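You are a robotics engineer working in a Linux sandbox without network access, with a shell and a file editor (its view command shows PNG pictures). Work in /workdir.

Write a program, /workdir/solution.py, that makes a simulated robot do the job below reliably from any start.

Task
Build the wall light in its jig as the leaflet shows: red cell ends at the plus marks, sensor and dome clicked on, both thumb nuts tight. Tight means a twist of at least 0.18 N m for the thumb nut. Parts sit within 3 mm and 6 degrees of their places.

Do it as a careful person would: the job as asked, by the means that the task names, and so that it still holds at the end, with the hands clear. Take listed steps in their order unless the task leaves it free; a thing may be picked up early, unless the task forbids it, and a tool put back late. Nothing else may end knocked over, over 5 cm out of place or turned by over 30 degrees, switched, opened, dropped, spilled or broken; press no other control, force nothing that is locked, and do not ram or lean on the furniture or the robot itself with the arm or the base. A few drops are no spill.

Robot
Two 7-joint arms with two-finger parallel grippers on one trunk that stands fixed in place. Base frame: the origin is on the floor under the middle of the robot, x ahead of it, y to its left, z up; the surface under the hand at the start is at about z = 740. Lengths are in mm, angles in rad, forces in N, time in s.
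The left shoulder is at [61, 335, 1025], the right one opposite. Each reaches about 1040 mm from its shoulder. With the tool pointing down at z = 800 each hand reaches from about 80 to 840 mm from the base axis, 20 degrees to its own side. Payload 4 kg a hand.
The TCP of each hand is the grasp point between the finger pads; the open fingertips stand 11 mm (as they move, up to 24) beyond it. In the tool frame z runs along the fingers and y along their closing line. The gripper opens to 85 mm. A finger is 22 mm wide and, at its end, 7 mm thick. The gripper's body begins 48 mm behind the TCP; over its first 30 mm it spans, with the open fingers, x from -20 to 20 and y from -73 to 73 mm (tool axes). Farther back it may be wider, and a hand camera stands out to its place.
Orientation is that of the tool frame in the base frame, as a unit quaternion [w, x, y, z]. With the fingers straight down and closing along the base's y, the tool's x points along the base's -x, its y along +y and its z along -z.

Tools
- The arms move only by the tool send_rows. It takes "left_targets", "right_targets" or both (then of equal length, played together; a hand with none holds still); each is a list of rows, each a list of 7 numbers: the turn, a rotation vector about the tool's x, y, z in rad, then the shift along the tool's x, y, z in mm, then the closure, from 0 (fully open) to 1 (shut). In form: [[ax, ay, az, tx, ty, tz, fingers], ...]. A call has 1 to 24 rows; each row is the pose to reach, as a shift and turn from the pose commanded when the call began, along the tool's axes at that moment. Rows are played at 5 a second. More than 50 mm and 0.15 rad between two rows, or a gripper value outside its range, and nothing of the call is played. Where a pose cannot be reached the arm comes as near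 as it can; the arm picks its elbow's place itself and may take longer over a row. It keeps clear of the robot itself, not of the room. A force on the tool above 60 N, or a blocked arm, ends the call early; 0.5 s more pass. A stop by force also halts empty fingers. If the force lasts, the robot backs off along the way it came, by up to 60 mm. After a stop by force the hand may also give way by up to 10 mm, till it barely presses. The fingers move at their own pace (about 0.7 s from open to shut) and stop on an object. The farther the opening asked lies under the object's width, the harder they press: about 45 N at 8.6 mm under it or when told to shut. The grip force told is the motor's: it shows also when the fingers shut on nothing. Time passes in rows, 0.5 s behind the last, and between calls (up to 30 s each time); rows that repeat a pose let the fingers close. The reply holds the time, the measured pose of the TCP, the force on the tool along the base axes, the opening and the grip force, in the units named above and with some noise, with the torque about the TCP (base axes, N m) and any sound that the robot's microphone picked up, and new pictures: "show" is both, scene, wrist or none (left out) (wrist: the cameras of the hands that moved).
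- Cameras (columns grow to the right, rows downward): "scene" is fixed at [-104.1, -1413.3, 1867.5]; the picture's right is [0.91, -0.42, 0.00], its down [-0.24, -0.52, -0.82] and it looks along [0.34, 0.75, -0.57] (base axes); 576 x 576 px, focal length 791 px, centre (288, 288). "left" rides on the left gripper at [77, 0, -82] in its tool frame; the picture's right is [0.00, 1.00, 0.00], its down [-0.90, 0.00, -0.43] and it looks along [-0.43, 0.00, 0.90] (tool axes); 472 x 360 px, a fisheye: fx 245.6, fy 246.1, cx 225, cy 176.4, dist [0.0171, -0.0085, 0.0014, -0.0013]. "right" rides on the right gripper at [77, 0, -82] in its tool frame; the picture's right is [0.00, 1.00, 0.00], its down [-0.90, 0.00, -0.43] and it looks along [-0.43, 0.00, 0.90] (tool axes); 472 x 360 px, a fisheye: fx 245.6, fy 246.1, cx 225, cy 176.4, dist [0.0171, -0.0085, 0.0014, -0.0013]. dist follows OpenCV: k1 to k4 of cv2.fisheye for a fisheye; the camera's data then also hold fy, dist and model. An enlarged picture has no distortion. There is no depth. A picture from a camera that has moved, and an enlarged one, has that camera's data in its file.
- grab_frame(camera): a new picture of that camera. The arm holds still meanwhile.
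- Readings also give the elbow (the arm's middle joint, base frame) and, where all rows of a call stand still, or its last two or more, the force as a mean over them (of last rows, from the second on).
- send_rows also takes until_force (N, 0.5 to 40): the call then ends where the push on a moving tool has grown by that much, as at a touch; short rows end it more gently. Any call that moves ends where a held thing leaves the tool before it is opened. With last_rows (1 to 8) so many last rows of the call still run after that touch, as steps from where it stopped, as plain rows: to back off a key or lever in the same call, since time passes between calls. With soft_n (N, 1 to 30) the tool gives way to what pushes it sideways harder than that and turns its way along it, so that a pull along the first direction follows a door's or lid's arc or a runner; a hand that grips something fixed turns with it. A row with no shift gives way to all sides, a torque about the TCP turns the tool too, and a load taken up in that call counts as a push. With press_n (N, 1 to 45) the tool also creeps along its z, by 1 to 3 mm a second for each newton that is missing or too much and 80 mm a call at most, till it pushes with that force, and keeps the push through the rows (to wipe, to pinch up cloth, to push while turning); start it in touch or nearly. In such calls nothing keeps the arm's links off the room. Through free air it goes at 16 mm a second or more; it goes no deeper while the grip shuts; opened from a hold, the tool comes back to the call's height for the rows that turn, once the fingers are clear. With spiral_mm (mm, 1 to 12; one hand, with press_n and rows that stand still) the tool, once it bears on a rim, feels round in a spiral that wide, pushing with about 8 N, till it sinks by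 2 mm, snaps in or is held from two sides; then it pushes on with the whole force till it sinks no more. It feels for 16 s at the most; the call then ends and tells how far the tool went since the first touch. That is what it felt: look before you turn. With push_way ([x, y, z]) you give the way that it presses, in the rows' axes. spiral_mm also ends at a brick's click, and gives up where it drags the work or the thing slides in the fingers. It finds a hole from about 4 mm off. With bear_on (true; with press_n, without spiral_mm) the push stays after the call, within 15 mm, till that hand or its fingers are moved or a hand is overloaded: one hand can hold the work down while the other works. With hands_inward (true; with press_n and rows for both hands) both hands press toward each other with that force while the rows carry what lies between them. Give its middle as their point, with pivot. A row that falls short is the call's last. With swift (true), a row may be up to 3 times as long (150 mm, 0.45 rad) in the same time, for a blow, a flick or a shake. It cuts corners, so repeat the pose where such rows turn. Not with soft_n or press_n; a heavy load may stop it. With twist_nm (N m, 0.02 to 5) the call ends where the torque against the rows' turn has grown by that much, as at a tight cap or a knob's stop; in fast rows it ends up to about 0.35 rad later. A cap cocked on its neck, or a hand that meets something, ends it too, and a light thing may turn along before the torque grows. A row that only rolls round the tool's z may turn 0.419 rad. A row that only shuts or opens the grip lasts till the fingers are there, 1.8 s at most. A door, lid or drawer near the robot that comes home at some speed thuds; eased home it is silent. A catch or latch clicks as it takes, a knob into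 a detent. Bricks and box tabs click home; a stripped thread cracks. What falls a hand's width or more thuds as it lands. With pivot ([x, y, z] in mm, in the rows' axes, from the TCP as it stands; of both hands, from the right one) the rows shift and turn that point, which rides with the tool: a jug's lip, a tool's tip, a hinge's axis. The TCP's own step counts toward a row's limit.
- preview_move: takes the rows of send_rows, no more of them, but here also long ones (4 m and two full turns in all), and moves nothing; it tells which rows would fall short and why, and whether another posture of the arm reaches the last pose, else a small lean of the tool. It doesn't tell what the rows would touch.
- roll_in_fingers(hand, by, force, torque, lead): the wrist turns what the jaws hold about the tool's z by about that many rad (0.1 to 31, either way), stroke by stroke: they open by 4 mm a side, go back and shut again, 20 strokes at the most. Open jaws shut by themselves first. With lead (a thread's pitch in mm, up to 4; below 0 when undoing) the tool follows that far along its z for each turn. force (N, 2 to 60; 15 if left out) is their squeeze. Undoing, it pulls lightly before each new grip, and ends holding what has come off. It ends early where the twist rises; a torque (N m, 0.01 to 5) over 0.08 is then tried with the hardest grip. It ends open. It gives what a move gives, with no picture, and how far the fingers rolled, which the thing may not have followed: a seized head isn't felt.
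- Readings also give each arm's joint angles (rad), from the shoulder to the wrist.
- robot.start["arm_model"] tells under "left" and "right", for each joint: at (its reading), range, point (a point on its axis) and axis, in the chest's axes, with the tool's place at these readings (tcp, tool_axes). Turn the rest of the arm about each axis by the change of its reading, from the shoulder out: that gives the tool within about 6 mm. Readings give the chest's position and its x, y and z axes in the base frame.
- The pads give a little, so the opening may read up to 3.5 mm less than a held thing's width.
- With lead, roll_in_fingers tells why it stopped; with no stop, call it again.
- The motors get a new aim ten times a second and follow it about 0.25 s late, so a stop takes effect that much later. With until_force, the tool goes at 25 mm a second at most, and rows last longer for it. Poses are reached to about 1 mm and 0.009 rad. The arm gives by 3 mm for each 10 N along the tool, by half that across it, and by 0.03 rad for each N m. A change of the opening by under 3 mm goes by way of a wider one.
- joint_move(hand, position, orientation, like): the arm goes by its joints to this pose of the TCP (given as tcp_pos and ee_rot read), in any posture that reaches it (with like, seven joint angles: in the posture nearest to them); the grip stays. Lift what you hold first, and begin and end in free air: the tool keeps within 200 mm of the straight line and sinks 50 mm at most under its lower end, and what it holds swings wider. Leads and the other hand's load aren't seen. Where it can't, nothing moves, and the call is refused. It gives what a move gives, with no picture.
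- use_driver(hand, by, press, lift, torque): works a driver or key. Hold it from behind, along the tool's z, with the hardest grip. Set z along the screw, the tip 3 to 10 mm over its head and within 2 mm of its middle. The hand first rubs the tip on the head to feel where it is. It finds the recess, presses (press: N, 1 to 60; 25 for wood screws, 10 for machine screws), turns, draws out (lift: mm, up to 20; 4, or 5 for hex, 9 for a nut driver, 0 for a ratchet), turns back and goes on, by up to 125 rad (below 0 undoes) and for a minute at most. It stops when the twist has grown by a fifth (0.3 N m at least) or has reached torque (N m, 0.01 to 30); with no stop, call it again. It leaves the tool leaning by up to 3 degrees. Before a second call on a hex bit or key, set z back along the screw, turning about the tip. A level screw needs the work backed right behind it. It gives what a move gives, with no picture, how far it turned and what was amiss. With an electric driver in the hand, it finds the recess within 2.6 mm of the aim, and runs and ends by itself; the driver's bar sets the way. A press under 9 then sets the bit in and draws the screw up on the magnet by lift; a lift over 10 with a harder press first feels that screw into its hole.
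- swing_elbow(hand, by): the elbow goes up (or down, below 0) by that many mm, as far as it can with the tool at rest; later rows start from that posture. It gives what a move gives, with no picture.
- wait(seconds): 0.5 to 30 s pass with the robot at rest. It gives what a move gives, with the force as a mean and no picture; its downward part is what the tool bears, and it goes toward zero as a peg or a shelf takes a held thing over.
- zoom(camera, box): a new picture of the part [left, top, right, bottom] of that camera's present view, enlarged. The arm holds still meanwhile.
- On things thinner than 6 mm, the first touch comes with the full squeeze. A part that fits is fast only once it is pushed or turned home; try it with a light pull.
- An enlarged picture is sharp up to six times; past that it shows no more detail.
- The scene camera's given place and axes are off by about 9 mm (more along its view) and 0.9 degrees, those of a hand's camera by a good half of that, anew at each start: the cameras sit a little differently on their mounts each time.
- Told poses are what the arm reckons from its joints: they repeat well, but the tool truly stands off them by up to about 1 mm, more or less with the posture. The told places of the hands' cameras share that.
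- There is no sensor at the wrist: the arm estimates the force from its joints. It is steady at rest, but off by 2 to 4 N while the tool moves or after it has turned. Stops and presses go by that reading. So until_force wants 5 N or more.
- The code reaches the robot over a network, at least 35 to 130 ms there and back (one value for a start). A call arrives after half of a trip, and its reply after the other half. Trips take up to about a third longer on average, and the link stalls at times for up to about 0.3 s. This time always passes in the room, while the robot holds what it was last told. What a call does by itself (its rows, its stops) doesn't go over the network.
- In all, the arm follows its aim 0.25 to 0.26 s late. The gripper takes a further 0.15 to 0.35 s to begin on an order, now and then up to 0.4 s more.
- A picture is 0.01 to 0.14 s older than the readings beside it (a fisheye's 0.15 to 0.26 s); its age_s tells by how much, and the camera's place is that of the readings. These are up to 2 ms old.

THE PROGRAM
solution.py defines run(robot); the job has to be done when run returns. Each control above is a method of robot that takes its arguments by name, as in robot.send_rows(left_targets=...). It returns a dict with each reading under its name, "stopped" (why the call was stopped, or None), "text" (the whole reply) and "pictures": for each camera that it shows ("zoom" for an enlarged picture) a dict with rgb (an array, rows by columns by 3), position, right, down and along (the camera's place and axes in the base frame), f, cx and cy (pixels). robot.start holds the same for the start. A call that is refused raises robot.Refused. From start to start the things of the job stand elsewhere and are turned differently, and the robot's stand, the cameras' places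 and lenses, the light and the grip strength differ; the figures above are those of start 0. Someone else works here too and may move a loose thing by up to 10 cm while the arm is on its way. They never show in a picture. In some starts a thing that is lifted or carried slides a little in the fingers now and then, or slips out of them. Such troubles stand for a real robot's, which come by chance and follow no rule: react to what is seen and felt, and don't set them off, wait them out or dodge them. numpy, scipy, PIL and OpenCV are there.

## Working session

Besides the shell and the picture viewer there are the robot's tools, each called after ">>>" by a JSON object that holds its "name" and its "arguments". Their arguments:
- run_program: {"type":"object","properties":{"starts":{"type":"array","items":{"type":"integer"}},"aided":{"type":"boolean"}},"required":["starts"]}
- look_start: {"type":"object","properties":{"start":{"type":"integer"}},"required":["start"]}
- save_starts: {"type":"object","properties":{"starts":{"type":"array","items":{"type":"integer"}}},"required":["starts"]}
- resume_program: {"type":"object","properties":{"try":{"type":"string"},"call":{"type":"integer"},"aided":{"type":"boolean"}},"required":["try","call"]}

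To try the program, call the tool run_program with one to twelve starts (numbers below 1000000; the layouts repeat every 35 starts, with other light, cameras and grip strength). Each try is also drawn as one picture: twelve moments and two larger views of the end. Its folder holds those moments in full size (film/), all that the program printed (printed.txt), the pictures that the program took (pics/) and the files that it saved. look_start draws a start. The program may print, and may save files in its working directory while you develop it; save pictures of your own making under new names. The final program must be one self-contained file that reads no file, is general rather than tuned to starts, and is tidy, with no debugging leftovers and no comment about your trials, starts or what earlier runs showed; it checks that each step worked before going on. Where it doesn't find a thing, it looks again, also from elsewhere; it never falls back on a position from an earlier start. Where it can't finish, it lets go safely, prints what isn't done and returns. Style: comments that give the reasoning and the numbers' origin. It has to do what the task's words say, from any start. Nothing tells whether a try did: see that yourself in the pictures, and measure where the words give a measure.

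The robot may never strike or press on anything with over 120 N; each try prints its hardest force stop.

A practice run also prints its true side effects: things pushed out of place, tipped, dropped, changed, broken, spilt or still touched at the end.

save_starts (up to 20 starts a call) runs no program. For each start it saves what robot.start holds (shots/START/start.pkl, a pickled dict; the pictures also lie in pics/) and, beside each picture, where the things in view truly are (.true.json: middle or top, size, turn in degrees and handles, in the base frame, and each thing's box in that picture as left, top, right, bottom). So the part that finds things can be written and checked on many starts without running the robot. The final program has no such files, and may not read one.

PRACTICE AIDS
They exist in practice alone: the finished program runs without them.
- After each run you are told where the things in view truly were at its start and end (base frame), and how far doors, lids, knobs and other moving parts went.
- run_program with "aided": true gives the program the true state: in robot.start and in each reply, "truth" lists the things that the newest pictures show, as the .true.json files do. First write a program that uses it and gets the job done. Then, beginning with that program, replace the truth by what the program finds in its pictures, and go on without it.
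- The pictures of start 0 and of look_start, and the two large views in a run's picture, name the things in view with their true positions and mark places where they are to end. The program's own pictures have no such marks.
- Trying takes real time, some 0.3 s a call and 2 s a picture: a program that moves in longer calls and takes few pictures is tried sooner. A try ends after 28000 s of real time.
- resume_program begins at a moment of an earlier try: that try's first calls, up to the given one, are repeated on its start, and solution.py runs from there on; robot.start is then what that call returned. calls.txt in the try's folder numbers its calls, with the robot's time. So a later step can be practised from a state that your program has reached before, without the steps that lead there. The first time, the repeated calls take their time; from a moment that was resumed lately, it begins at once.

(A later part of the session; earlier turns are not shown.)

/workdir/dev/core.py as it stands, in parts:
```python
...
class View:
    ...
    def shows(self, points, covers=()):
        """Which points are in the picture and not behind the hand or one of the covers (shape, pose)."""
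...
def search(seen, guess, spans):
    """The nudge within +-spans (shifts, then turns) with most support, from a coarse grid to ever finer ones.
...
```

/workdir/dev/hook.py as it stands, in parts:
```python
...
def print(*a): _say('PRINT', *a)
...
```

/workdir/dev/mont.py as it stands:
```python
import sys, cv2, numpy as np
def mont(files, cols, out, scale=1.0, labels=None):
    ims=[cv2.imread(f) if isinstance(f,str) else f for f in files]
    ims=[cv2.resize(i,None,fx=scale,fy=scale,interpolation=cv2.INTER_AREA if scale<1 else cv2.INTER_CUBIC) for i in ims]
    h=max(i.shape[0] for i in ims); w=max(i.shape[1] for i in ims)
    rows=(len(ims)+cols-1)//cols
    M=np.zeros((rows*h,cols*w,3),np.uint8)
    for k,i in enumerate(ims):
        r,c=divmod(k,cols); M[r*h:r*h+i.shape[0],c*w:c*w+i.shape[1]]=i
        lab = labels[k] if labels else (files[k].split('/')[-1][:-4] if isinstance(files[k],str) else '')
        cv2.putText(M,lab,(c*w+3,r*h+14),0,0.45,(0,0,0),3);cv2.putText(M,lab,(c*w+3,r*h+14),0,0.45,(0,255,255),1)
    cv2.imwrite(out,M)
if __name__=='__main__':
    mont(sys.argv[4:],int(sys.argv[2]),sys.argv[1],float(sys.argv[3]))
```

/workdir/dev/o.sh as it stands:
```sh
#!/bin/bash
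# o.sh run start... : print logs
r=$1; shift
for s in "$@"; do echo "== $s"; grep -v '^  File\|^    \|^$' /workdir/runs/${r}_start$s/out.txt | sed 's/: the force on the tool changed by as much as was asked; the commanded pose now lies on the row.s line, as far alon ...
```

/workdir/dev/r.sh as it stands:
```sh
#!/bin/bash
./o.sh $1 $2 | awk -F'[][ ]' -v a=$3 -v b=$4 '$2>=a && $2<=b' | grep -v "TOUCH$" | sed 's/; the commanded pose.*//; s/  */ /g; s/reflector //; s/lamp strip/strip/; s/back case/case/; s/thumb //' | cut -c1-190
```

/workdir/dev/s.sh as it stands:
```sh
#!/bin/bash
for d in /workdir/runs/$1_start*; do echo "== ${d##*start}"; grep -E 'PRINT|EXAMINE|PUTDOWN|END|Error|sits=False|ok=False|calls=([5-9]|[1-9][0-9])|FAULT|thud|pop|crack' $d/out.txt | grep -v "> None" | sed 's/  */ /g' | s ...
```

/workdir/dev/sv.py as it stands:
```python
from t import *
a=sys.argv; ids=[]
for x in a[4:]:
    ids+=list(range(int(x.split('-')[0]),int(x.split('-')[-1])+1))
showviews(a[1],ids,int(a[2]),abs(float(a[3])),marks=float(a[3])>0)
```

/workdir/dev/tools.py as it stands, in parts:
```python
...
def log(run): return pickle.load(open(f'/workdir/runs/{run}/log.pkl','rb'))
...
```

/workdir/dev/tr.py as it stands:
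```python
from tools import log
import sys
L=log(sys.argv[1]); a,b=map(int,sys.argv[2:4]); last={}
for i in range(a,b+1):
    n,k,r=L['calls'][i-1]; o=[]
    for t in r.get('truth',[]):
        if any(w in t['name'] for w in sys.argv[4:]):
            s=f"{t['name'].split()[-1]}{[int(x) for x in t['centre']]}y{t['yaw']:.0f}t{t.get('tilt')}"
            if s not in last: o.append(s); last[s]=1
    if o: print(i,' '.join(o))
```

```bash
cd /workdir/dev; ./s.sh 026 14 170; cp -r ../src ../src_v2_026
```

```text
== 12
[249 422] INSERT thumb nut ok=True calls=8
[268 451] PRINT The wall light is built.
[269 454] END real 653 cpu 31
== 15
[51 96] PRINT Trying again: the fingers closed to 10 mm where the cell was.
[59 106] EXAMINE#0 v27 cell [674. 466. 749.] -> [673.4 465.7 749.1] tilt=0 m=1.27 cpu=3
[89 151] INSERT cell ok=False calls=22
[101 173] PUTDOWN [450. 140. 740.]
[159 273] INSERT reflector cup ok=True calls=8
[222 383] PRINT Trying again: the reflector cup left the fingers on the way.
[230 394] EXAMINE#1 v74 reflector cup [747. -35. 748.] -> [748.7 -38. 748. ] tilt=0 m=0.94 cpu=1
[284 484] PRINT Trying again: the hood left the fingers on the way.
[292 494] EXAMINE#2 v94 hood [685. -29. 760.] -> [686. -28.1 760.4] tilt=0 m=1.50 cpu=14
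[348 603] INSERT thumb nut ok=True calls=8
[358 620] PUTDOWN [470. 0. 740.]
[374 648] PRINT The wall light is built.
[376 652] END real 877 cpu 58
== 17
[66 122] PUTDOWN [340. -70. 740.]
[241 404] PUTDOWN [420. 0. 740.]
[263 444] PUTDOWN [420. 0. 740.]
[283 484] PRINT The wall light is built.
[285 489] END real 696 cpu 42
== 19
[24 48] PRINT Trying again: the fingers closed to 5 mm where the driver board was.
[38 64] EXAMINE#0 v19 driver board [786. 461. 748.] -> [786. 460.3 749. ] tilt=0 m=1.28 cpu=14
[125 210] INSERT lamp strip ok=False calls=22
[142 231] INSERT lamp strip ok=True calls=14
[292 481] PUTDOWN [470. 0. 740.]
[315 522] PUTDOWN [470. 0. 740.]
[334 556] PRINT The wall light is built.
[336 560] END real 786 cpu 48
== 2
[72 128] PUTDOWN [400. 20. 740.]
[106 183] INSERT lamp strip ok=True calls=8
[274 461] PUTDOWN [420. 0. 740.]
[296 510] PRINT The wall light is built.
[298 514] END real 716 cpu 37
== 7
[81 128] INSERT cell ok=False calls=22
[211 334] PRINT Trying again: the fingers met something above the lens.
[219 344] EXAMINE#0 v71 lens [ 715. -163. 745.] -> [ 716.7 -162.6 745.2] tilt=0 m=1.29 cpu=5
[223 357] PRINT Trying again: the fingers met something above the lens.
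[234 372] EXAMINE#1 v75 lens [ 718. -164. 745.] -> [ 715.2 -162.5 745.2] tilt=0 m=1.00 cpu=8
[238 388] PRINT Trying again: the fingers met something above the lens.
[247 399] EXAMINE#2 v79 lens [ 714. -163. 745.] -> [ 716.5 -162.6 745.2] tilt=0 m=1.20 cpu=6
[335 541] PRINT The wall light is built.
[336 544] END real 757 cpu 54
== 8
[63 119] PUTDOWN [370. 0. 740.]
[243 423] PUTDOWN [470. 0. 740.]
[265 463] PUTDOWN [470. 0. 740.]
[283 496] PRINT The wall light is built.
[284 499] END real 699 cpu 37
== 9
[26 55] PUTDOWN [ 430. -100. 740.]
[275 485] PRINT The wall light is built.
[277 488] END real 674 cpu 33
```

```bash
cd /workdir/dev; ./r.sh 026 15 44 112 | grep -v "stops so far" | head -70; echo; ./r.sh 026 7 50 90 | grep -v "stops so far" | head -40
```

```text
[44 84] reg v23 err=[0. 0. 1.1] 3 m=0.50
[44 84] carrier d=[ 0. -0.01 0. ] [0 0 0] m=0.53
[44 84] fit#15 v23 cell m=0.69 d=[-1.02 -0.19 0.21] [0 0 7] z=750.0
[44 84] SEAT cell shows=True sits=True off=[-1.02 -0.18 0.21] [0 0 8]
[44 84] STEP 3 cell
[46 88] elbow [ 330.1 481.9 1310.1] -> [ 332. 436.1 1328.1]
[48 91] elbow [ 340.1 477. 1302. ] -> [ 342.9 466. 1304.9]
[48 91] PICK cell [608. 445. 749.] tilt=0 left cost=3.3 open=36 lean=[ 0. 6. -0.] yaw=-85
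[49 91] fit#16 v24 cell m=0.73 d=[-0.13 0.12 1.26] [ 0 3 -11] z=741.3
[50 95] lowered err=[-0.4 -0.1 0.1] [ 0 -1 2] F=[ 2.3 -0.4 1.7]
[51 96] PRINT Trying again: the fingers closed to 10 mm where the cell was.
[59 106] EXAMINE#0 v27 cell [674. 466. 749.] -> [673.4 465.7 749.1] tilt=0 m=1.27 cpu=3
[59 106] STEP 3 cell
[60 113] PICK cell [673. 466. 749.] tilt=0 left cost=1.9 open=36 lean=[ 0. -0. 0.] yaw=8
[61 113] fit#17 v28 cell m=0.74 d=[-1.06 -0.01 1. ] [ 0 -1 0] z=741.0
[62 116] lowered err=[-0.1 0. -0.2] [ 2 -5 -3] F=[-0.9 -0.5 0.1]
[64 118] fit#18 v29 cell m=0.68 d=[-0.39 -0.14 -0.01] [ 0 -1 -5] z=741.0
[64 118] gripped w=18.1 dheld=[-0.45 -0.1 0.29] [ 2 -6 -2] F=[-0.9 -0.5 -0.1]
[66 125] elbow [ 292. 33. 1212.] -> [ 322.8 135. 1290. ]
[67 125] fit#19 v30 cell m=0.60 d=[ 0.04 -0.03 -0.08] [ 0 0 -2] z=784.2
[67 125] fit#20 v30 cell m=0.60 d=[ 0.14 -0.03 -0.19] [ 0 -3 -2] z=784.1
[67 125] hold d=[-0.02 -0.03 -0. ] [ 0 0 -2]
[67 125] reg v30 err=[-0.5 -0.1 1.1] 1 m=0.50
[67 125] carrier d=[ 0.26 -0.04 0. ] [0 0 0] m=0.42
[69 128] lowered err=[ 0.6 -0.2 15.9] [0 1 1] F=[ 0.6 -0.1 0.6]
[71 130] lowered err=[ 0.6 -0.5 15.5] [0 1 1] F=[0.3 0.5 1.1]
[73 133] lowered err=[ 0.2 0.6 14.9] [1 3 1] F=[-0.2 -0.9 -0.1]
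[75 135] lowered err=[-0.1 0.8 13.9] [0 4 1] F=[-0.2 0.3 1.2]
[77 138] lowered err=[0. 1.1 2.3] [ 7 -6 4] F=[0.6 1.1 0.1]
[79 140] lowered err=[0.9 3.1 2.6] [ 1 -3 9] F=[-0.2 0.4 0.4]
[81 143] lowered err=[0.8 1.2 2.3] [ 4 -3 9] F=[0. 1.1 0.4]
[83 145] lowered err=[0.4 3.1 2.5] [ 0 4 14] F=[1. 1.3 0. ]
[85 147] lowered err=[0.4 2.2 2.3] [7 8 5] F=[0. 0. 0.5]
[87 150] lowered err=[0.4 1.9 2.1] [ 8 2 -1] F=[-0.3 0.9 1. ]
[89 151] fit#21 v31 cell m=0.42 d=[-0.18 0.08 1.09] [ 0 -2 -8] z=787.3
[89 151] fit#22 v31 cell m=0.61 d=[ 2.03 -0.03 -1.21] [ 0 -83 0] z=785.0
[89 151] hold d=[ 2.03 -0.03 -1.21] [ 0 -83 0]
[89 151] INSERT cell ok=False calls=22
[91 153] fit#23 v32 cell m=0.57 d=[ 0.05 0.03 -0.03] [0 0 1] z=783.3
[91 153] fit#24 v32 cell m=0.57 d=[ 0.08 0.03 -0.06] [ 0 -1 1] z=783.3
[91 153] hold d=[ 0.03 0.03 -0. ] [0 0 1]
[91 153] reg v32 err=[-0.4 -0.2 0.6] -1 m=0.51
[91 153] carrier d=[ 0.07 -0.05 0. ] [ 0 0 -1] m=0.43
[93 157] lowered err=[ 0. 0.6 -0. ] [-4 -3 3] F=[-0.4 -0.3 3.1]
[93 157] INSERT cell ok=True calls=2
[96 160] reg v33 err=[-0.3 -0.2 1.2] 2 m=0.51
[96 160] carrier d=[-0. 0.01 0. ] [0 0 1] m=0.49
[96 160] fit#25 v33 cell m=0.62 d=[-0.66 0.57 -0.09] [ 0 -4 2] z=749.7
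[96 160] SEAT cell shows=True sits=True off=[-0.66 0.57 -0.09] [ 0 -4 1]
[96 160] STEP 4 cell
[97 168] PICK cell [557. 316. 749.] tilt=0 left cost=16.0 open=36 lean=[ -0. -37. 0.] yaw=0
[98 168] fit#26 v34 cell m=0.63 d=[0.17 0.43 3.66] [ 0 3 -2] z=743.7
[99 171] lowered err=[-0.3 -0.1 0.3] [ 1 0 -2] F=[ 1.2 -1.1 -1.2]
[101 173] fit#27 v35 cell m=0.64 d=[0.24 0.11 1.2 ] [0 1 1] z=744.9
[101 173] gripped w=18.3 dheld=[ 0.47 0.06 -0.56] [-1 1 4] F=[ 1.3 -1.1 -0.8]
[101 173] PUTDOWN [450. 140. 740.]
[103 179] lowered err=[ 0.4 0.4 -0.7] [ 2 3 -1] F=[-0.5 0.8 0.2]
[105 181] STEP 4 cell
[107 188] PICK cell [450. 140. 749.] tilt=0 left cost=1.9 open=36 lean=[-0. -0. 0.] yaw=0
[108 188] fit#28 v36 cell m=0.72 d=[ 0.52 -0.27 0.94] [ 0 7 -13] z=740.9
[109 191] lowered err=[ 0.2 -0.1 -0.1] [0 3 1] F=[-0.1 1.4 -0.1]
[111 193] fit#29 v37 cell m=0.71 d=[ 0.68 0.13 -0.52] [0 0 2] z=740.4
[111 193] gripped w=18.1 dheld=[0.96 0.15 0.13] [ 0 -3 1] F=[-0.2 1. 0. ]

[50 91] elbow [ 161. -513. 1390.] -> [ 170.9 -440.1 1416. ]
[52 93] elbow [ 170.9 -440.2 1415. ] -> [ 172.9 -429. 1418.2]
[53 96] PICK cell [427. 247. 749.] tilt=0 left cost=2.4 open=36 lean=[ 0. -0. 0.] yaw=-1
[54 96] fit#16 v24 cell m=0.77 d=[-1.19 -0.09 1.14] [0 5 2] z=741.1
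[55 100] lowered err=[-0.8 -0.2 0.6] [-2 -3 -4] F=[-1.5 0.6 0.1]
[57 101] fit#17 v25 cell m=0.73 d=[-0.04 0.11 -0.42] [ 0 0 -6] z=740.7
[57 101] gripped w=18.4 dheld=[-1.07 0.05 -0.59] [-2 -3 -1] F=[-1. 0.5 -0.4]
[59 106] fit#18 v26 cell m=0.62 d=[ 0.27 0.04 -0.32] [0 0 0] z=784.1
[59 106] fit#19 v26 cell m=0.61 d=[ 2.07 0.1 -2.13] [ 0 -28 1] z=782.3
[59 106] hold d=[ 0.04 0.03 -0. ] [0 0 0]
[59 106] reg v26 err=[0.6 0.4 0.3] 3 m=0.52
[59 106] carrier d=[0.52 0.01 0. ] [ 0 0 -1] m=0.44
[61 109] lowered err=[-0.6 -0.8 15.3] [ 3 -1 -2] F=[-0.7 -0.5 -0.6]
[63 111] lowered err=[-0.3 -0.9 14.7] [-3 -4 -5] F=[ 0. -0.6 -0.2]
[65 113] lowered err=[-0.7 -0.4 13.6] [-6 2 -8] F=[ 1.2 -0.1 -1.2]
[67 115] lowered err=[-0.3 -0.8 13.1] [ 3 -4 -6] F=[-2. 0.3 1.6]
[69 117] lowered err=[-0.3 -0.6 12.3] [ 3 -4 -8] F=[ 0.9 0.6 -0.5]
[71 119] lowered err=[-0.5 0.2 11.4] [-1 0 -8] F=[ 2. -0.8 0. ]
[73 121] lowered err=[-0.1 -0.1 11. ] [0 2 1] F=[ 0.7 -0.5 0.9]
[75 123] lowered err=[-0.5 -0.3 11.4] [-1 3 1] F=[ 2.5 0.7 -0.4]
[77 125] lowered err=[ 0.5 0.5 10.9] [-6 2 -1] F=[-0.7 1.3 0.7]
[79 127] lowered err=[-0.8 0.2 10.6] [ 3 -4 -6] F=[ 0.9 1. -0.3]
[81 128] fit#20 v27 cell m=0.25 d=[-0.11 0.12 0.03] [ 0 0 -5] z=786.4
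[81 128] fit#21 v27 cell m=0.61 d=[ 2.68 -0.11 -0.69] [ 0 -148 -3] z=785.6
[81 128] hold d=[ 2.68 -0.11 -0.69] [ 0 -148 -3]
[81 128] INSERT cell ok=False calls=22
[83 130] fit#22 v28 cell m=0.61 d=[ 0.04 0.09 -0.03] [0 0 2] z=784.2
[83 130] fit#23 v28 cell m=0.63 d=[-1.16 0.07 1.5 ] [ 0 29 2] z=785.7
[83 130] hold d=[0.02 0.09 0. ] [0 0 2]
[83 130] reg v28 err=[0.6 0.2 0.2] 4 m=0.52
[83 130] carrier d=[-0.14 -0.04 0. ] [ 0 0 -1] m=0.42
[85 134] lowered err=[ 0.4 0. -0.1] [-2 1 -2] F=[-1.1 -0.3 3.1]
[85 134] INSERT cell ok=True calls=2
[88 137] reg v29 err=[0.7 0.1 0.8] 4 m=0.54
[88 137] carrier d=[-0. 0. 0.] [0 0 0] m=0.52
[88 137] fit#24 v29 cell m=0.67 d=[-0.6 0.07 0.09] [0 0 0] z=749.9
[88 137] SEAT cell shows=True sits=True off=[-0.59 0.07 0.09] [0 0 0]
[88 137] STEP 4 cell
[89 140] PICK cell [343. 167. 749.] tilt=0 left cost=3.8 open=36 lean=[-0. -0. 0.] yaw=63
[90 140] fit#25 v30 cell m=0.79 d=[0.04 0.34 0.63] [ 0 3 -12] z=740.6
```

```bash
cd /workdir/dev; ./r.sh 026 7 205 262 | grep -v "stops so far" | head -60
```

```text
[207 327] reg v67 err=[ 1.2 -0.1 -0.4] 1 m=0.55
[207 327] carrier d=[0.46 0.02 0. ] [0 0 0] m=0.71
[207 327] fit#70 v67 cup m=0.78 d=[-0.37 -0.54 -0.01] [0 2 0] z=772.4
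[207 327] SEAT cup shows=True sits=True off=[ 0.07 -0.4 -0.01] [0 2 0]
[207 327] STEP 13 lens
[208 330] PICK lens [ 714. -162. 745.] tilt=0 right cost=2.0 open=51 lean=[-0. -0. 0.] yaw=94
[209 330] fit#71 v68 lens m=0.85 d=[-0.77 -1.45 -0.6 ] [0 0 3] z=739.4
[210 332] lowered err=[ 0.9 -0.5 33. ] [ 3 0 -3] F=[ 1. -1.2 2.3]
[211 334] lowered err=[ 1.2 -0.3 32.8] [ 3 0 -3] F=[-0.7 -0.3 1. ]
[211 334] PRINT Trying again: the fingers met something above the lens.
[219 344] EXAMINE#0 v71 lens [ 715. -163. 745.] -> [ 716.7 -162.6 745.2] tilt=0 m=1.29 cpu=5
[219 344] STEP 13 lens
[220 354] PICK lens [ 717. -163. 745.] tilt=0 right cost=2.4 open=51 lean=[-0. -0. 0.] yaw=-86
[221 354] fit#72 v72 lens m=0.86 d=[ 0.86 -0.01 -0.57] [ 0 0 -1] z=739.4
[222 356] lowered err=[ 0.2 -0.1 32.7] [-2 1 2] F=[ 1.5 -3. 0.8]
[223 357] lowered err=[ 0.5 -0.2 32.6] [-2 1 2] F=[0.7 1.4 2.8]
[223 357] PRINT Trying again: the fingers met something above the lens.
[227 364] elbow [ 310. -122. 1292.] -> [ 308.1 -208.1 1341.8]
[234 372] EXAMINE#1 v75 lens [ 718. -164. 745.] -> [ 715.2 -162.5 745.2] tilt=0 m=1.00 cpu=8
[234 372] STEP 13 lens
[235 384] PICK lens [ 715. -163. 745.] tilt=0 right cost=5.7 open=51 lean=[ -0. -17. 0.] yaw=94
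[236 384] fit#73 v76 lens m=0.89 d=[-0.08 -0.86 -0.82] [ 0 0 -3] z=739.2
[237 386] lowered err=[ 0.8 -0.1 26.8] [-2 0 -1] F=[2.9 2.4 0.3]
[238 388] lowered err=[-0.1 0.3 26.9] [-2 0 -1] F=[-0.8 -1. 1.6]
[238 388] PRINT Trying again: the fingers met something above the lens.
[247 399] EXAMINE#2 v79 lens [ 714. -163. 745.] -> [ 716.5 -162.6 745.2] tilt=0 m=1.20 cpu=6
[247 399] STEP 13 lens
[248 408] PICK lens [ 716. -163. 745.] tilt=0 right cost=5.8 open=51 lean=[-0. 17. 0.] yaw=-86
[249 408] fit#74 v80 lens m=0.88 d=[ 0.87 0.32 -0.16] [ 0 0 -2] z=739.8
[250 411] lowered err=[ 0. -0.5 22.1] [-2 0 2] F=[ 0.5 -0.2 1.2]
[251 413] lowered err=[0.2 0.2 1.6] [-1 0 4] F=[ 0. -1.3 -0.4]
[253 414] fit#75 v81 lens m=0.62 d=[-0.1 0.2 0.12] [1 1 0] z=740.1
[253 414] gripped w=33.1 dheld=[-0.09 0.22 -1.55] [ 0 2 -4] F=[-0.9 -1.3 0.3]
[256 419] fit#76 v82 lens m=0.61 d=[0.19 0.02 0.12] [0 1 0] z=810.1
[256 419] fit#77 v82 lens m=0.73 d=[0.06 0.29 0.08] [39 4 0] z=810.1
[256 419] hold d=[0.06 0.29 0.08] [39 4 0]
[256 419] reg v83 err=[ 2.8 -0.8 -0.4] 4 m=0.54
[256 419] carrier d=[-0.04 0.15 0. ] [ 0 0 -2] m=0.61
[258 423] lowered err=[0.3 0.7 0.4] [0 0 1] F=[-1.4 0.7 2.7]
[258 423] INSERT lens ok=True calls=2
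[261 426] reg v84 err=[ 2.8 -0.2 0.4] 0 m=0.62
[261 426] carrier d=[-0.16 -0.06 0. ] [0 0 0] m=0.80
[261 426] fit#78 v84 lens m=0.70 d=[-0.37 0.75 0.32] [2 2 1] z=780.7
[261 426] SEAT lens shows=True sits=True off=[-0.21 0.81 0.32] [2 2 1]
[261 426] STEP 14 lens
[262 431] PICK lens [ 853. -315. 745.] tilt=0 right cost=9.6 open=51 lean=[ -0. -23. 0.] yaw=-48
```

```bash
cd /workdir/dev; python - <<'E'
from tools import log
L=log('026_start7')
for i in (208,210,211,222,223,237,238,250,251):
    n,k,r=L['calls'][i-1]
    print(i,n,r['stopped'],r['right_tcp_pos'],r['right_joint angles'],r['right_elbow'],r['right_contact_force'])
print(L['calls'][209][2]['text'])
print([ (t['name'],t['centre'],t['yaw']) for t in L['calls'][208][2]['truth']])
E
python sv.py 026_start7 3 -0.8 68 70 71
```

```text
208 send_rows None [713.9, -162.0, 819.1] [0.152, 1.115, -0.307, 0.761, 0.284, 1.295, 1.272] [433.0, -277.9, 1211.9] [-1.3, -0.2, 0.8]
210 send_rows stopped in row 9 (right hand): the force on the tool changed by as much as was asked; the commanded pose now lies on the row's line, as far along as the tool got [716.6, -162.5, 797.4] [0.152, 1.145, -0.304, 0.763, 0.286, 1.262, 1.272] [438.9, -277.8, 1200.0] [1.0, -1.2, 2.3]
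211 send_rows stopped in row 4 (right hand): the force on the tool changed by as much as was asked; the commanded pose now lies on the row's line, as far along as the tool got [716.9, -162.3, 797.2] [0.154, 1.147, -0.302, 0.759, 0.286, 1.265, 1.274] [439.0, -276.9, 1199.1] [-0.7, -0.3, 1.0]
222 send_rows stopped in row 8 (right hand): the force on the tool changed by as much as was asked; the commanded pose now lies on the row's line, as far along as the tool got [716.9, -164.0, 797.1] [0.536, 1.244, 0.998, 0.789, -0.93, 1.435, -1.382] [408.1, -133.0, 1155.0] [1.5, -3.0, 0.8]
223 send_rows stopped in row 4 (right hand): the force on the tool changed by as much as was asked; the commanded pose now lies on the row's line, as far along as the tool got [717.2, -164.1, 797.0] [0.534, 1.243, 0.991, 0.787, -0.925, 1.433, -1.384] [409.2, -134.2, 1154.9] [0.7, 1.4, 2.8]
237 send_rows stopped in row 9 (right hand): the force on the tool changed by as much as was asked; the commanded pose now lies on the row's line, as far along as the tool got [717.3, -167.6, 793.1] [-0.175, 1.281, -0.962, 0.831, 0.648, 1.244, 1.227] [453.9, -407.8, 1150.0] [2.9, 2.4, 0.3]
238 send_rows stopped in row 4 (right hand): the force on the tool changed by as much as was asked; the commanded pose now lies on the row's line, as far along as the tool got [716.4, -167.2, 793.2] [-0.175, 1.278, -0.958, 0.834, 0.642, 1.243, 1.229] [454.0, -408.1, 1151.1] [-0.8, -1.0, 1.6]
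250 send_rows stopped in row 10 (right hand): the force on the tool changed by as much as was asked; the commanded pose now lies on the row's line, as far along as the tool got [717.3, -169.3, 788.4] [0.347, 1.185, 0.723, 0.871, -0.986, 1.374, -1.213] [430.1, -203.0, 1179.0] [0.5, -0.2, 1.2]
251 send_rows None [717.5, -168.6, 767.9] [0.347, 1.21, 0.709, 0.883, -0.993, 1.337, -1.197] [434.1, -201.9, 1169.0] [0.0, -1.3, -0.4]
time: 332.5
left_tcp_pos: [399.7, 429.7, 889.0]
left_ee_rot: [0.0, 0.989, -0.15, 0.001]
left_contact_force: [-0.2, 0.5, -1.1]
left_torque: [0.13, 0.12, -0.01]
left_width: 31.1
left_grip_force: 0.0
left_joint angles: [-0.197, 0.323, 0.119, 2.049, -0.054, 0.771, 0.649]
left_elbow: [191.1, 362.0, 1424.0]
right_tcp_pos: [716.6, -162.5, 797.4]
right_ee_rot: [-0.001, 0.681, 0.732, 0.001]
right_contact_force: [1.0, -1.2, 2.3]
right_torque: [0.15, 0.19, 0.18]
right_width: 51.1
right_grip_force: 0.3
right_joint angles: [0.152, 1.145, -0.304, 0.763, 0.286, 1.262, 1.272]
right_elbow: [438.9, -277.8, 1200.0]
right joints allow a turn about the tool's z of: [4.712, -1.92]
chest position: [-0.0, 0.2, 1024.8]
chest axes: [[1.0, 0.0, 0.0001], [0.0, 1.0, 0.0], [-0.0001, 0.0, 1.0]]
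stopped in row 9 (right hand): the force on the tool changed by as much as was asked; the commanded pose now lies on the row's line, as far along as the tool got
[('back case', [534.0, -10.0, 777.0], -90.0), ('light hood', [637.0, -258.0, 761.0], -101.0), ('lamp strip', [534.0, -11.0, 774.0], -90.0), ('lithium cell', [533.0, 72.0, 759.0], -90.0), ('lithium cell', [534.0, 3.0, 759.0], -90.0), ('lithium cell', [533.0, -66.0, 759.0], -90.0), ('driver board', [534.0, -115.0, 759.0], -90.0), ('reflector cup', [534.0, 85.0, 781.0], 131.0), ('reflector cup', [534.0, -44.0, 781.0], -134.0), ('reflector cup', [535.0, -107.0, 781.0], -67.0), ('reflector cup', [534.0, 23.0, 781.0], -85.0), ('reflector cup', [534.0, -75.0, 781.0], -16.0), ('reflector cup', [535.0, 54.0, 781.0], 130.0), ('triple lens', [715.0, -163.0, 745.0], -86.0), ('triple lens', [854.0, -316.0, 745.0], 132.0), ('sensor block', [534.0, -11.0, 782.0], 90.0)]
```

View /workdir/tmp/m.png

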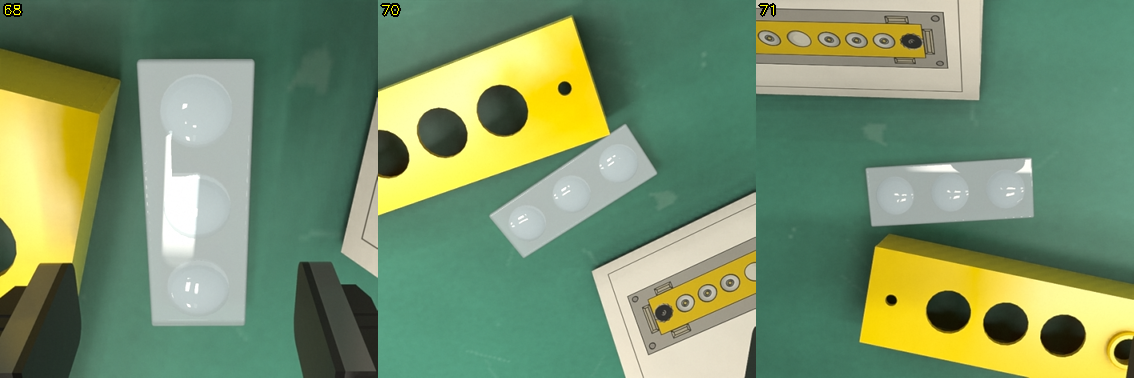

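```bash
cd /workdir/dev; python tr.py 026_start7 1 300 hood; ./r.sh 026 7 270 292 | grep -v "stops so far" | head -20; grep SURVEY ../runs/026_start7/out.txt; cat t26.py
```

```text
1 hood[624, -220, 761]y-100t0
32 hood[626, -224, 761]y-100t0
33 hood[629, -234, 761]y-101t0
34 hood[637, -258, 761]y-101t0
238 hood[636, -258, 761]y-101t0
239 hood[635, -258, 761]y-100t0
250 hood[633, -258, 761]y-99t0
285 hood[633, 37, 849]y-90t0
286 hood[632, 37, 849]y-90t0
288 hood[534, -12, 848]y-90t0
289 hood[534, -10, 779]y-90t0
[271 446] lowered err=[ 0.6 -0.3 0.6] [ 1 -1 2] F=[-1.9 -1.1 5.1]
[271 446] INSERT lens ok=True calls=2
[274 448] reg v89 err=[ 2.1 -0.5 0.6] 2 m=0.66
[274 448] carrier d=[ 0.06 -0. 0. ] [0 0 0] m=0.77
[274 448] fit#83 v89 lens m=0.69 d=[ 0.55 1.1 -0.05] [ 1 -6 -1] z=780.3
[274 448] SEAT lens shows=True sits=True off=[ 0.49 1.1 -0.05] [ 1 -6 0]
[274 448] STEP 15 hood
[276 453] elbow [ 347. -113.1 1243.9] -> [ 352.9 -203.9 1298.9]
[276 453] PICK hood [ 624. -219. 760.] tilt=0 right cost=0.6 open=72 lean=[-0. -0. 0.] yaw=-100
[277 453] fit#84 v90 hood m=0.56 d=[ 6.24 16.37 0.01] [ 0 0 20] z=740.0
[278 453] fit#85 v90 hood m=0.71 d=[-0.29 -0.18 -0.02] [0 1 1] z=739.8
[278 453] STEP 15 hood
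[279 455] PICK hood [ 634. -258. 760.] tilt=0 right cost=0.5 open=72 lean=[-0. -0. 0.] yaw=-99
[280 455] fit#86 v92 hood m=0.71 d=[-0.04 0.2 -0.28] [0 1 1] z=739.7
[281 455] fit#87 v92 hood m=0.71 d=[-0.09 -0.32 0.14] [0 0 0] z=739.6
[282 459] lowered err=[-0.1 -0.2 -0. ] [-2 -2 -4] F=[ 1.2 0.2 -0.8]
[284 460] fit#88 v94 hood m=0.65 d=[ 0.15 0.13 -0.32] [ 0 -2 -1] z=739.7
[284 460] gripped w=54.0 dheld=[ 0.15 0.12 -0.27] [0 0 3] F=[ 0.4 0.9 -0.7]
[287 465] fit#89 v95 hood m=0.65 d=[-0.22 0.04 -0.42] [0 0 0] z=828.2
[287 465] fit#90 v95 hood m=0.65 d=[-0.23 0.19 -0.46] [ 4 -1 0] z=828.1
[5 6] SURVEY 740.0 jig(532,-9)2.1 rack(507,265)2.2 case(623,183)1.7 board(734,296)2.0 cell(427,247)1.9 cell(338,32)1.7 cell(343,167)1.7 strip(715,92)2.1 sensor(814,352)2.2 cup(370,93)1.9 cup(420,-61)1.9 cup(570,-430)1.8 cup(455,-126)1.8 cup(531,-327)1.8 cup(330,-194)1.7 lens(714,-162)2.2 lens(853,-315)2.2 hood(624,-219)2.2 nut(528,398)2.0 nut(668,-446)1.9 dome(598,-513)1.6
import glob,re,sys,numpy as np
for d in sorted(sum((glob.glob(f'/workdir/runs/{a}_*') for a in sys.argv[1:]),[])):
    o=[];n=0
    for l in open(d+'/out.txt'):
        if 'PICK' in l: kind=re.search(r'PICK (.*?) \[',l)[1].split()[-1]
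        if 'gripped' in l: n+=1
        if 'hold d=' in l:
            v=np.array(re.findall(r'-?\d+\.?\d*',l.split('d=')[1]),float)
            if abs(v[:3]).max()>1.2 or abs(v[3:]).max()>30: o.append(f"{l.split()[0][1:]}:{kind}{v.round(0).astype(int).tolist()}".replace(' ',''))
        if 'left the tool' in l: o.append(f"{l.split()[0][1:]}:{kind} OUT{re.search('row ([0-9]+)',l)[1]}")
    print(d.split('/')[-1],n,' '.join(o))
```

```bash
cd /workdir/dev; cat > t28.py <<'E'
import glob,re,sys,numpy as np,collections
np.set_printoptions(suppress=True,precision=2,linewidth=200)
C=collections.defaultdict(list);O=collections.defaultdict(list);M=collections.defaultdict(list)
for d in sorted(sum((glob.glob(f'/workdir/runs/{a}_*') for a in sys.argv[1:]),[])):
    prev=''
    for l in open(d+'/out.txt'):
        m=re.search(r'INSERT (.*) ok=(\w+) calls=(\d+)',l)
        if m: C[m[1]].append(int(m[3])//2)
        m=re.search(r'SEAT (.*) shows.*off=(.*)',l)
        if m: O[m[1]].append(np.array(re.findall(r'-?\d+\.?\d*',m[2]),float)); M[m[1]].append(float(re.search(r'm=(-?[\d.]+)',prev)[1]))
        prev=l
for k in C:
    o=np.array(O[k]); print(f'{k:14}',dict(sorted(collections.Counter(C[k]).items())),'mean',o.mean(0)[:3],'sd',o.std(0)[:3],'max',abs(o).max(0),'m',min(M[k]))
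E
python t28.py 026; ./r.sh 026 19 98 146 | grep -v "stops so far" | head -40
```

```text
back case      {1: 8} mean [0.15 0.28 0.72] sd [0.36 0.2  0.39] max [0.61 0.58 1.23 7.   8.   2.  ] m 0.44
driver board   {1: 8} mean [-0.03  0.16 -0.32] sd [0.44 0.33 0.42] max [ 0.73  0.65  0.86  8.    9.   13.  ] m 0.48
cell           {1: 24, 11: 2} mean [-0.55  0.05  0.09] sd [0.28 0.4  0.13] max [1.05 0.57 0.35 0.   7.   8.  ] m 0.62
lamp strip     {1: 5, 2: 1, 4: 1, 7: 1, 11: 1} mean [ 0.21 -0.01 -0.04] sd [0.51 0.28 0.12] max [0.87 0.45 0.21 3.   8.   2.  ] m 0.63
sensor         {1: 8} mean [ 0.1  -0.05  0.57] sd [0.21 0.07 0.17] max [ 0.33  0.12  0.77  7.   29.   20.  ] m 0.61
reflector cup  {1: 47, 4: 1} mean [ 0.04 -0.06  0.01] sd [0.29 0.33 0.2 ] max [0.64 0.54 0.5  7.   8.   0.  ] m 0.66
lens           {1: 16} mean [ 0.14 -0.03 -0.03] sd [0.52 0.62 0.34] max [ 0.87  1.15  0.56 23.   18.    9.  ] m 0.55
hood           {1: 8} mean [ 0.36 -0.16 -0.1 ] sd [0.71 0.33 0.31] max [1.31 0.6  0.79 5.   3.   4.  ] m 0.67
dome           {1: 8} mean [0.2  0.13 0.14] sd [0.26 0.1  0.26] max [0.46 0.27 0.57 4.   7.   0.  ] m 0.68
thumb nut      {1: 14, 4: 2} mean [-0.05  0.26 -0.12] sd [0.48 0.42 0.19] max [ 0.75  0.66  0.43 10.    5.    0.  ] m 0.54
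[98 181] lowered err=[ 0.1 -0.5 -0.2] [ 5 -1 3] F=[ 0.7 -0.2 1.4]
[100 183] fit#29 v38 strip m=0.67 d=[-1.28 0.18 -0.36] [-1 0 1] z=751.6
[100 183] gripped w=39.6 dheld=[-1.2 0.24 -0.41] [ 2 -3 -2] F=[0.7 0.1 1.5]
[103 186] fit#30 v39 strip m=0.66 d=[-0.32 0.03 -0.37] [0 0 0] z=827.1
[103 186] fit#31 v39 strip m=0.67 d=[-0.33 0.04 -0.39] [ 0 -1 0] z=827.1
[103 186] hold d=[-0.01 0.02 0. ] [0 0 0]
[103 186] reg v40 err=[ 3.5 -0.2 -0.6] -3 m=0.45
[103 186] carrier d=[0.06 0.11 0. ] [ 0 0 -1] m=0.41
[105 190] lowered err=[ 0. 0.5 21.2] [1 2 4] F=[-1.5 1.7 2. ]
[107 192] lowered err=[ 0.2 0.5 21.3] [1 2 4] F=[0. 0.2 0.7]
[109 194] lowered err=[-0.4 0.3 21.2] [ 0 -5 4] F=[-0.5 0.7 1.2]
[111 196] lowered err=[ 0.2 0.4 21.3] [ 0 -5 4] F=[-1.3 1.9 1.5]
[113 198] lowered err=[ 0.2 -0.4 21.1] [ 1 -3 4] F=[0.3 0. 2.1]
[115 201] lowered err=[-0.2 0.9 21.1] [ 3 -2 1] F=[-0.3 2.4 0.5]
[117 203] lowered err=[-0.1 -0.4 21. ] [ 3 -2 1] F=[-0.6 1.5 1.9]
[119 205] lowered err=[ 0.1 1. 21.1] [ 4 -3 4] F=[-0.3 1.1 0.5]
[121 207] lowered err=[ 0.3 0.5 21.2] [1 2 4] F=[-0.7 1.1 1.1]
[123 209] lowered err=[ 0.1 0.4 21.3] [ 1 2 -7] F=[0.1 1. 1.4]
[125 210] fit#32 v41 strip m=0.65 d=[-0.31 0.02 -0.3 ] [0 0 0] z=840.7
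[125 210] fit#33 v41 strip m=0.65 d=[-0.33 0.03 -0.33] [ 0 -1 0] z=840.7
[125 210] hold d=[-0.06 0.01 0. ] [0 0 0]
[125 210] INSERT strip ok=False calls=22
[128 213] fit#34 v42 strip m=0.66 d=[-0.25 -0.01 -0.28] [ 0 -1 0] z=827.0
[128 213] fit#35 v42 strip m=0.67 d=[-0.27 -0.01 -0.31] [ 0 -3 0] z=827.0
[128 213] hold d=[-0.02 -0.02 0. ] [ 0 -1 0]
[128 213] reg v43 err=[ 3.2 0.4 -0.9] -5 m=0.46
[128 213] carrier d=[0.04 0.07 0. ] [0 0 0] m=0.41
[130 218] lowered err=[ 0.4 0.2 21.1] [-2 -2 0] F=[-1.7 1. 1.3]
[132 220] lowered err=[ 0.5 0.1 21.1] [-2 -2 3] F=[-0.7 1.2 1.6]
[134 222] lowered err=[-1.2 0.1 21.3] [ 1 -2 6] F=[-1.5 0.8 0.5]
[136 224] lowered err=[ 0.7 -0. 21.2] [-2 -2 3] F=[0.2 1.5 1.6]
[138 226] lowered err=[-0.4 0.1 21.1] [-3 5 0] F=[-1. -0.2 0.9]
[140 228] lowered err=[ 1.2 1.7 21.4] [ 1 -2 -3] F=[0.3 2.1 1.1]
[142 231] lowered err=[ 0.2 -0.3 -0.4] [ 1 -2 -3] F=[-0.1 0.7 3.8]
[142 231] INSERT strip ok=True calls=14
[145 234] reg v44 err=[ 3. 0.8 -0.4] -0 m=0.50
[145 234] carrier d=[-0.04 -0.45 0. ] [ 0 0 -2] m=0.58
[145 234] fit#36 v44 strip m=0.64 d=[ 0.12 -0.6 0.01] [ 2 -6 -4] z=770.8
[145 234] SEAT strip shows=True sits=True off=[ 0.16 -0.15 0.01] [ 2 -6 -2]
[145 234] STEP 6 sensor
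```

```bash
cd /workdir/dev; python t26.py 017 018 019 020 021 022 023 024 025 026 2>/dev/null | cut -c1-330; grep -h "EXAMINE.*tilt" ../runs/02[0-6]*/out.txt | sed 's/.*v[0-9]* //; s/\[.*tilt/tilt/; s/ m=.*//' | sort | uniq -c
```

```text
017_start1 19 39:cell[3,0,-2,0,0,3] 64:cell[3,0,-2,0,0,-1] 90:strip[-2,0,-6,-9,1,-1] 112:sensor[0,0,0,-2,-57,-2] 207:cup[0,0,-3,18,-71,1] 259:hood OUT7 259:hood OUT7
017_start13 20 101:sensor[-1,0,-1,-3,-54,5]
017_start18 0 
017_start9 6 14:case[0,0,0,16,56,12] 37:board[0,0,-1,-1,-85,4] 51:cell[1,0,-1,0,10,-1] 64:cell[2,0,-1,0,-28,0] 76:cell[2,0,-1,0,5,0]
018_start13 0 
019_start13 0 
020_start0 19 27:board[0,0,1,-20,55,5] 192:lens OUT1 209:lens[-1,0,0,42,9,-6] 234:dome[0,0,1,33,10,0]
020_start18 8 69:cell[1,0,-1,0,7,-2]
020_start21 19 191:lens[0,0,0,-31,1,0] 204:hood[0,0,3,-6,2,-1] 254:nut[1,-1,1,-39,-6,0]
020_start23 20 26:board[0,0,0,-12,-78,17] 51:cell[2,0,-1,0,19,1] 63:cell[2,0,-1,0,7,0]
020_start26 26 108:sensor[0,0,-1,7,-60,1] 278:cup[0,0,1,-4,93,0] 306:lens[0,0,0,53,0,0] 350:hood[0,0,2,-3,-4,-1] 373:dome[0,-1,-1,-29,-36,-1] 391:dome[0,0,1,-34,-3,0] 476:nut[-1,0,-1,28,-3,0] 522:nut[1,0,1,-38,1,0]
020_start34 4 14:case[0,0,-3,-3,0,-4] 37:board[0,0,0,-13,-86,4]
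020_start6 16 54:cell[2,0,-2,0,7,-1] 97:sensor[0,0,-3,-7,-52,0] 186:lens[0,0,1,-42,1,-1] 200:lens[0,0,-4,-8,4,-1] 250:hood[2,0,-4,3,-56,7] 269:hood[1,0,-1,1,-49,-8] 634:lens OUT1
020_start9 7 51:board[0,0,0,9,-80,-1] 65:cell[1,0,-1,0,10,0] 78:cell[1,0,-1,0,-33,-1] 90:cell[3,0,-2,0,5,0]
021_start9 0 61:strip OUT3
022_start0 0 
022_start23 0 
023_start0 1 
023_start1 1 
023_start18 2 
023_start23 1 
023_start26 1 
023_start34 2 13:case OUT8
023_start6 2 13:case OUT7
023_start9 1 13:case OUT19
024_start0 20 268:dome[0,0,1,36,114,-2]
024_start18 3 
024_start26 22 243:dome[0,0,1,-32,-21,0]
024_start34 13 38:board[0,0,-1,-13,-72,9] 77:cell[4,0,-3,0,-13,-2]
025_start1 21 66:cell[2,0,-2,0,2,-1] 91:cell[3,0,-2,0,-1,-1] 131:sensor[-1,0,-1,-3,-60,-3] 278:lens[0,0,-2,2,-4,-4] 330:dome[1,0,1,21,-45,0] 370:nut[0,-1,0,-59,-7,0]
025_start18 21 83:cell[3,0,-2,0,-8,2] 225:lens[0,0,0,-33,-2,0] 263:nut[0,1,0,41,-7,0]
025_start2 20 55:cell[3,0,-3,0,-7,-1] 67:cell[3,0,-3,0,-10,-2]
025_start23 19 29:board[0,0,-1,-13,-72,5] 57:cell[2,0,-2,0,21,1] 70:cell[2,0,-2,0,4,0] 259:nut[0,-1,0,-45,6,0]
025_start4 29 28:board[-1,0,-2,1,64,5] 54:cell[3,0,-3,0,-12,0] 81:strip[0,0,-5,34,-31,8] 225:dome OUT7 239:dome OUT11
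025_start5 19 181:lens[0,0,0,-31,3,1] 194:lens[0,0,1,-36,-1,1] 248:nut[2,0,2,4,-4,0]
025_start6 21 51:cell OUT10 67:cell[2,0,-2,0,8,-1] 81:cell[1,1,2,0,-15,1] 234:lens[0,0,-4,-6,-4,1] 262:dome OUT18
025_start9 18 13:case OUT19 62:board[0,0,-1,-5,-83,1] 75:cell[2,0,-2,0,17,-1] 89:cell[1,0,-1,0,-36,-1] 104:cell[2,0,-1,0,8,0] 520:lens[0,0,0,-34,1,0]
026_start12 19 
026_start15 23 27:board[0,0,0,-20,-67,13] 89:cell[2,0,-1,0,-83,0] 151:cup[0,0,4,0,6,0] 222:cup OUT12 284:hood OUT10
026_start17 22 192:lens[0,0,0,33,1,0]
026_start19 21 282:dome[-1,0,-1,6,-15,0]
026_start2 21 212:lens[0,0,0,-38,0,1] 264:nut[0,-1,1,-40,2,0] 291:nut[0,-1,1,-74,-3,0]
026_start7 19 81:cell[3,0,-1,0,-148,-3] 256:lens[0,0,0,39,4,0] 330:nut[1,-1,1,-56,-1,0]
026_start8 22 131:cup[2,0,2,28,-17,0] 255:nut[1,-1,1,-35,-9,0]
026_start9 20 
      2 back case tilt=0
      1 back case tilt=3
      3 cell tilt=0
      2 cell tilt=4
      3 dome tilt=0
      1 dome tilt=139
      2 dome tilt=174
      1 dome tilt=176
      6 dome tilt=179
      3 dome tilt=180
      3 driver board tilt=0
      1 driver board tilt=105
      1 driver board tilt=114
      2 driver board tilt=115
      1 driver board tilt=120
      1 driver board tilt=74
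      2 hood tilt=0
     15 lamp strip tilt=0
      1 lamp strip tilt=11
      7 lens tilt=0
      1 lens tilt=1
      1 lens tilt=10
      2 lens tilt=11
      1 lens tilt=15
      2 lens tilt=2
      1 lens tilt=20
      1 lens tilt=25
      1 lens tilt=3
      2 lens tilt=5
      1 lens tilt=7
      1 lens tilt=8
      1 lens tilt=9
     11 reflector cup tilt=0
      1 reflector cup tilt=6
      1 reflector cup tilt=77
      2 reflector cup tilt=83
      1 sensor tilt=0
      1 sensor tilt=109
      1 sensor tilt=153
      1 sensor tilt=162
      6 thumb nut tilt=0
      1 thumb nut tilt=1
```

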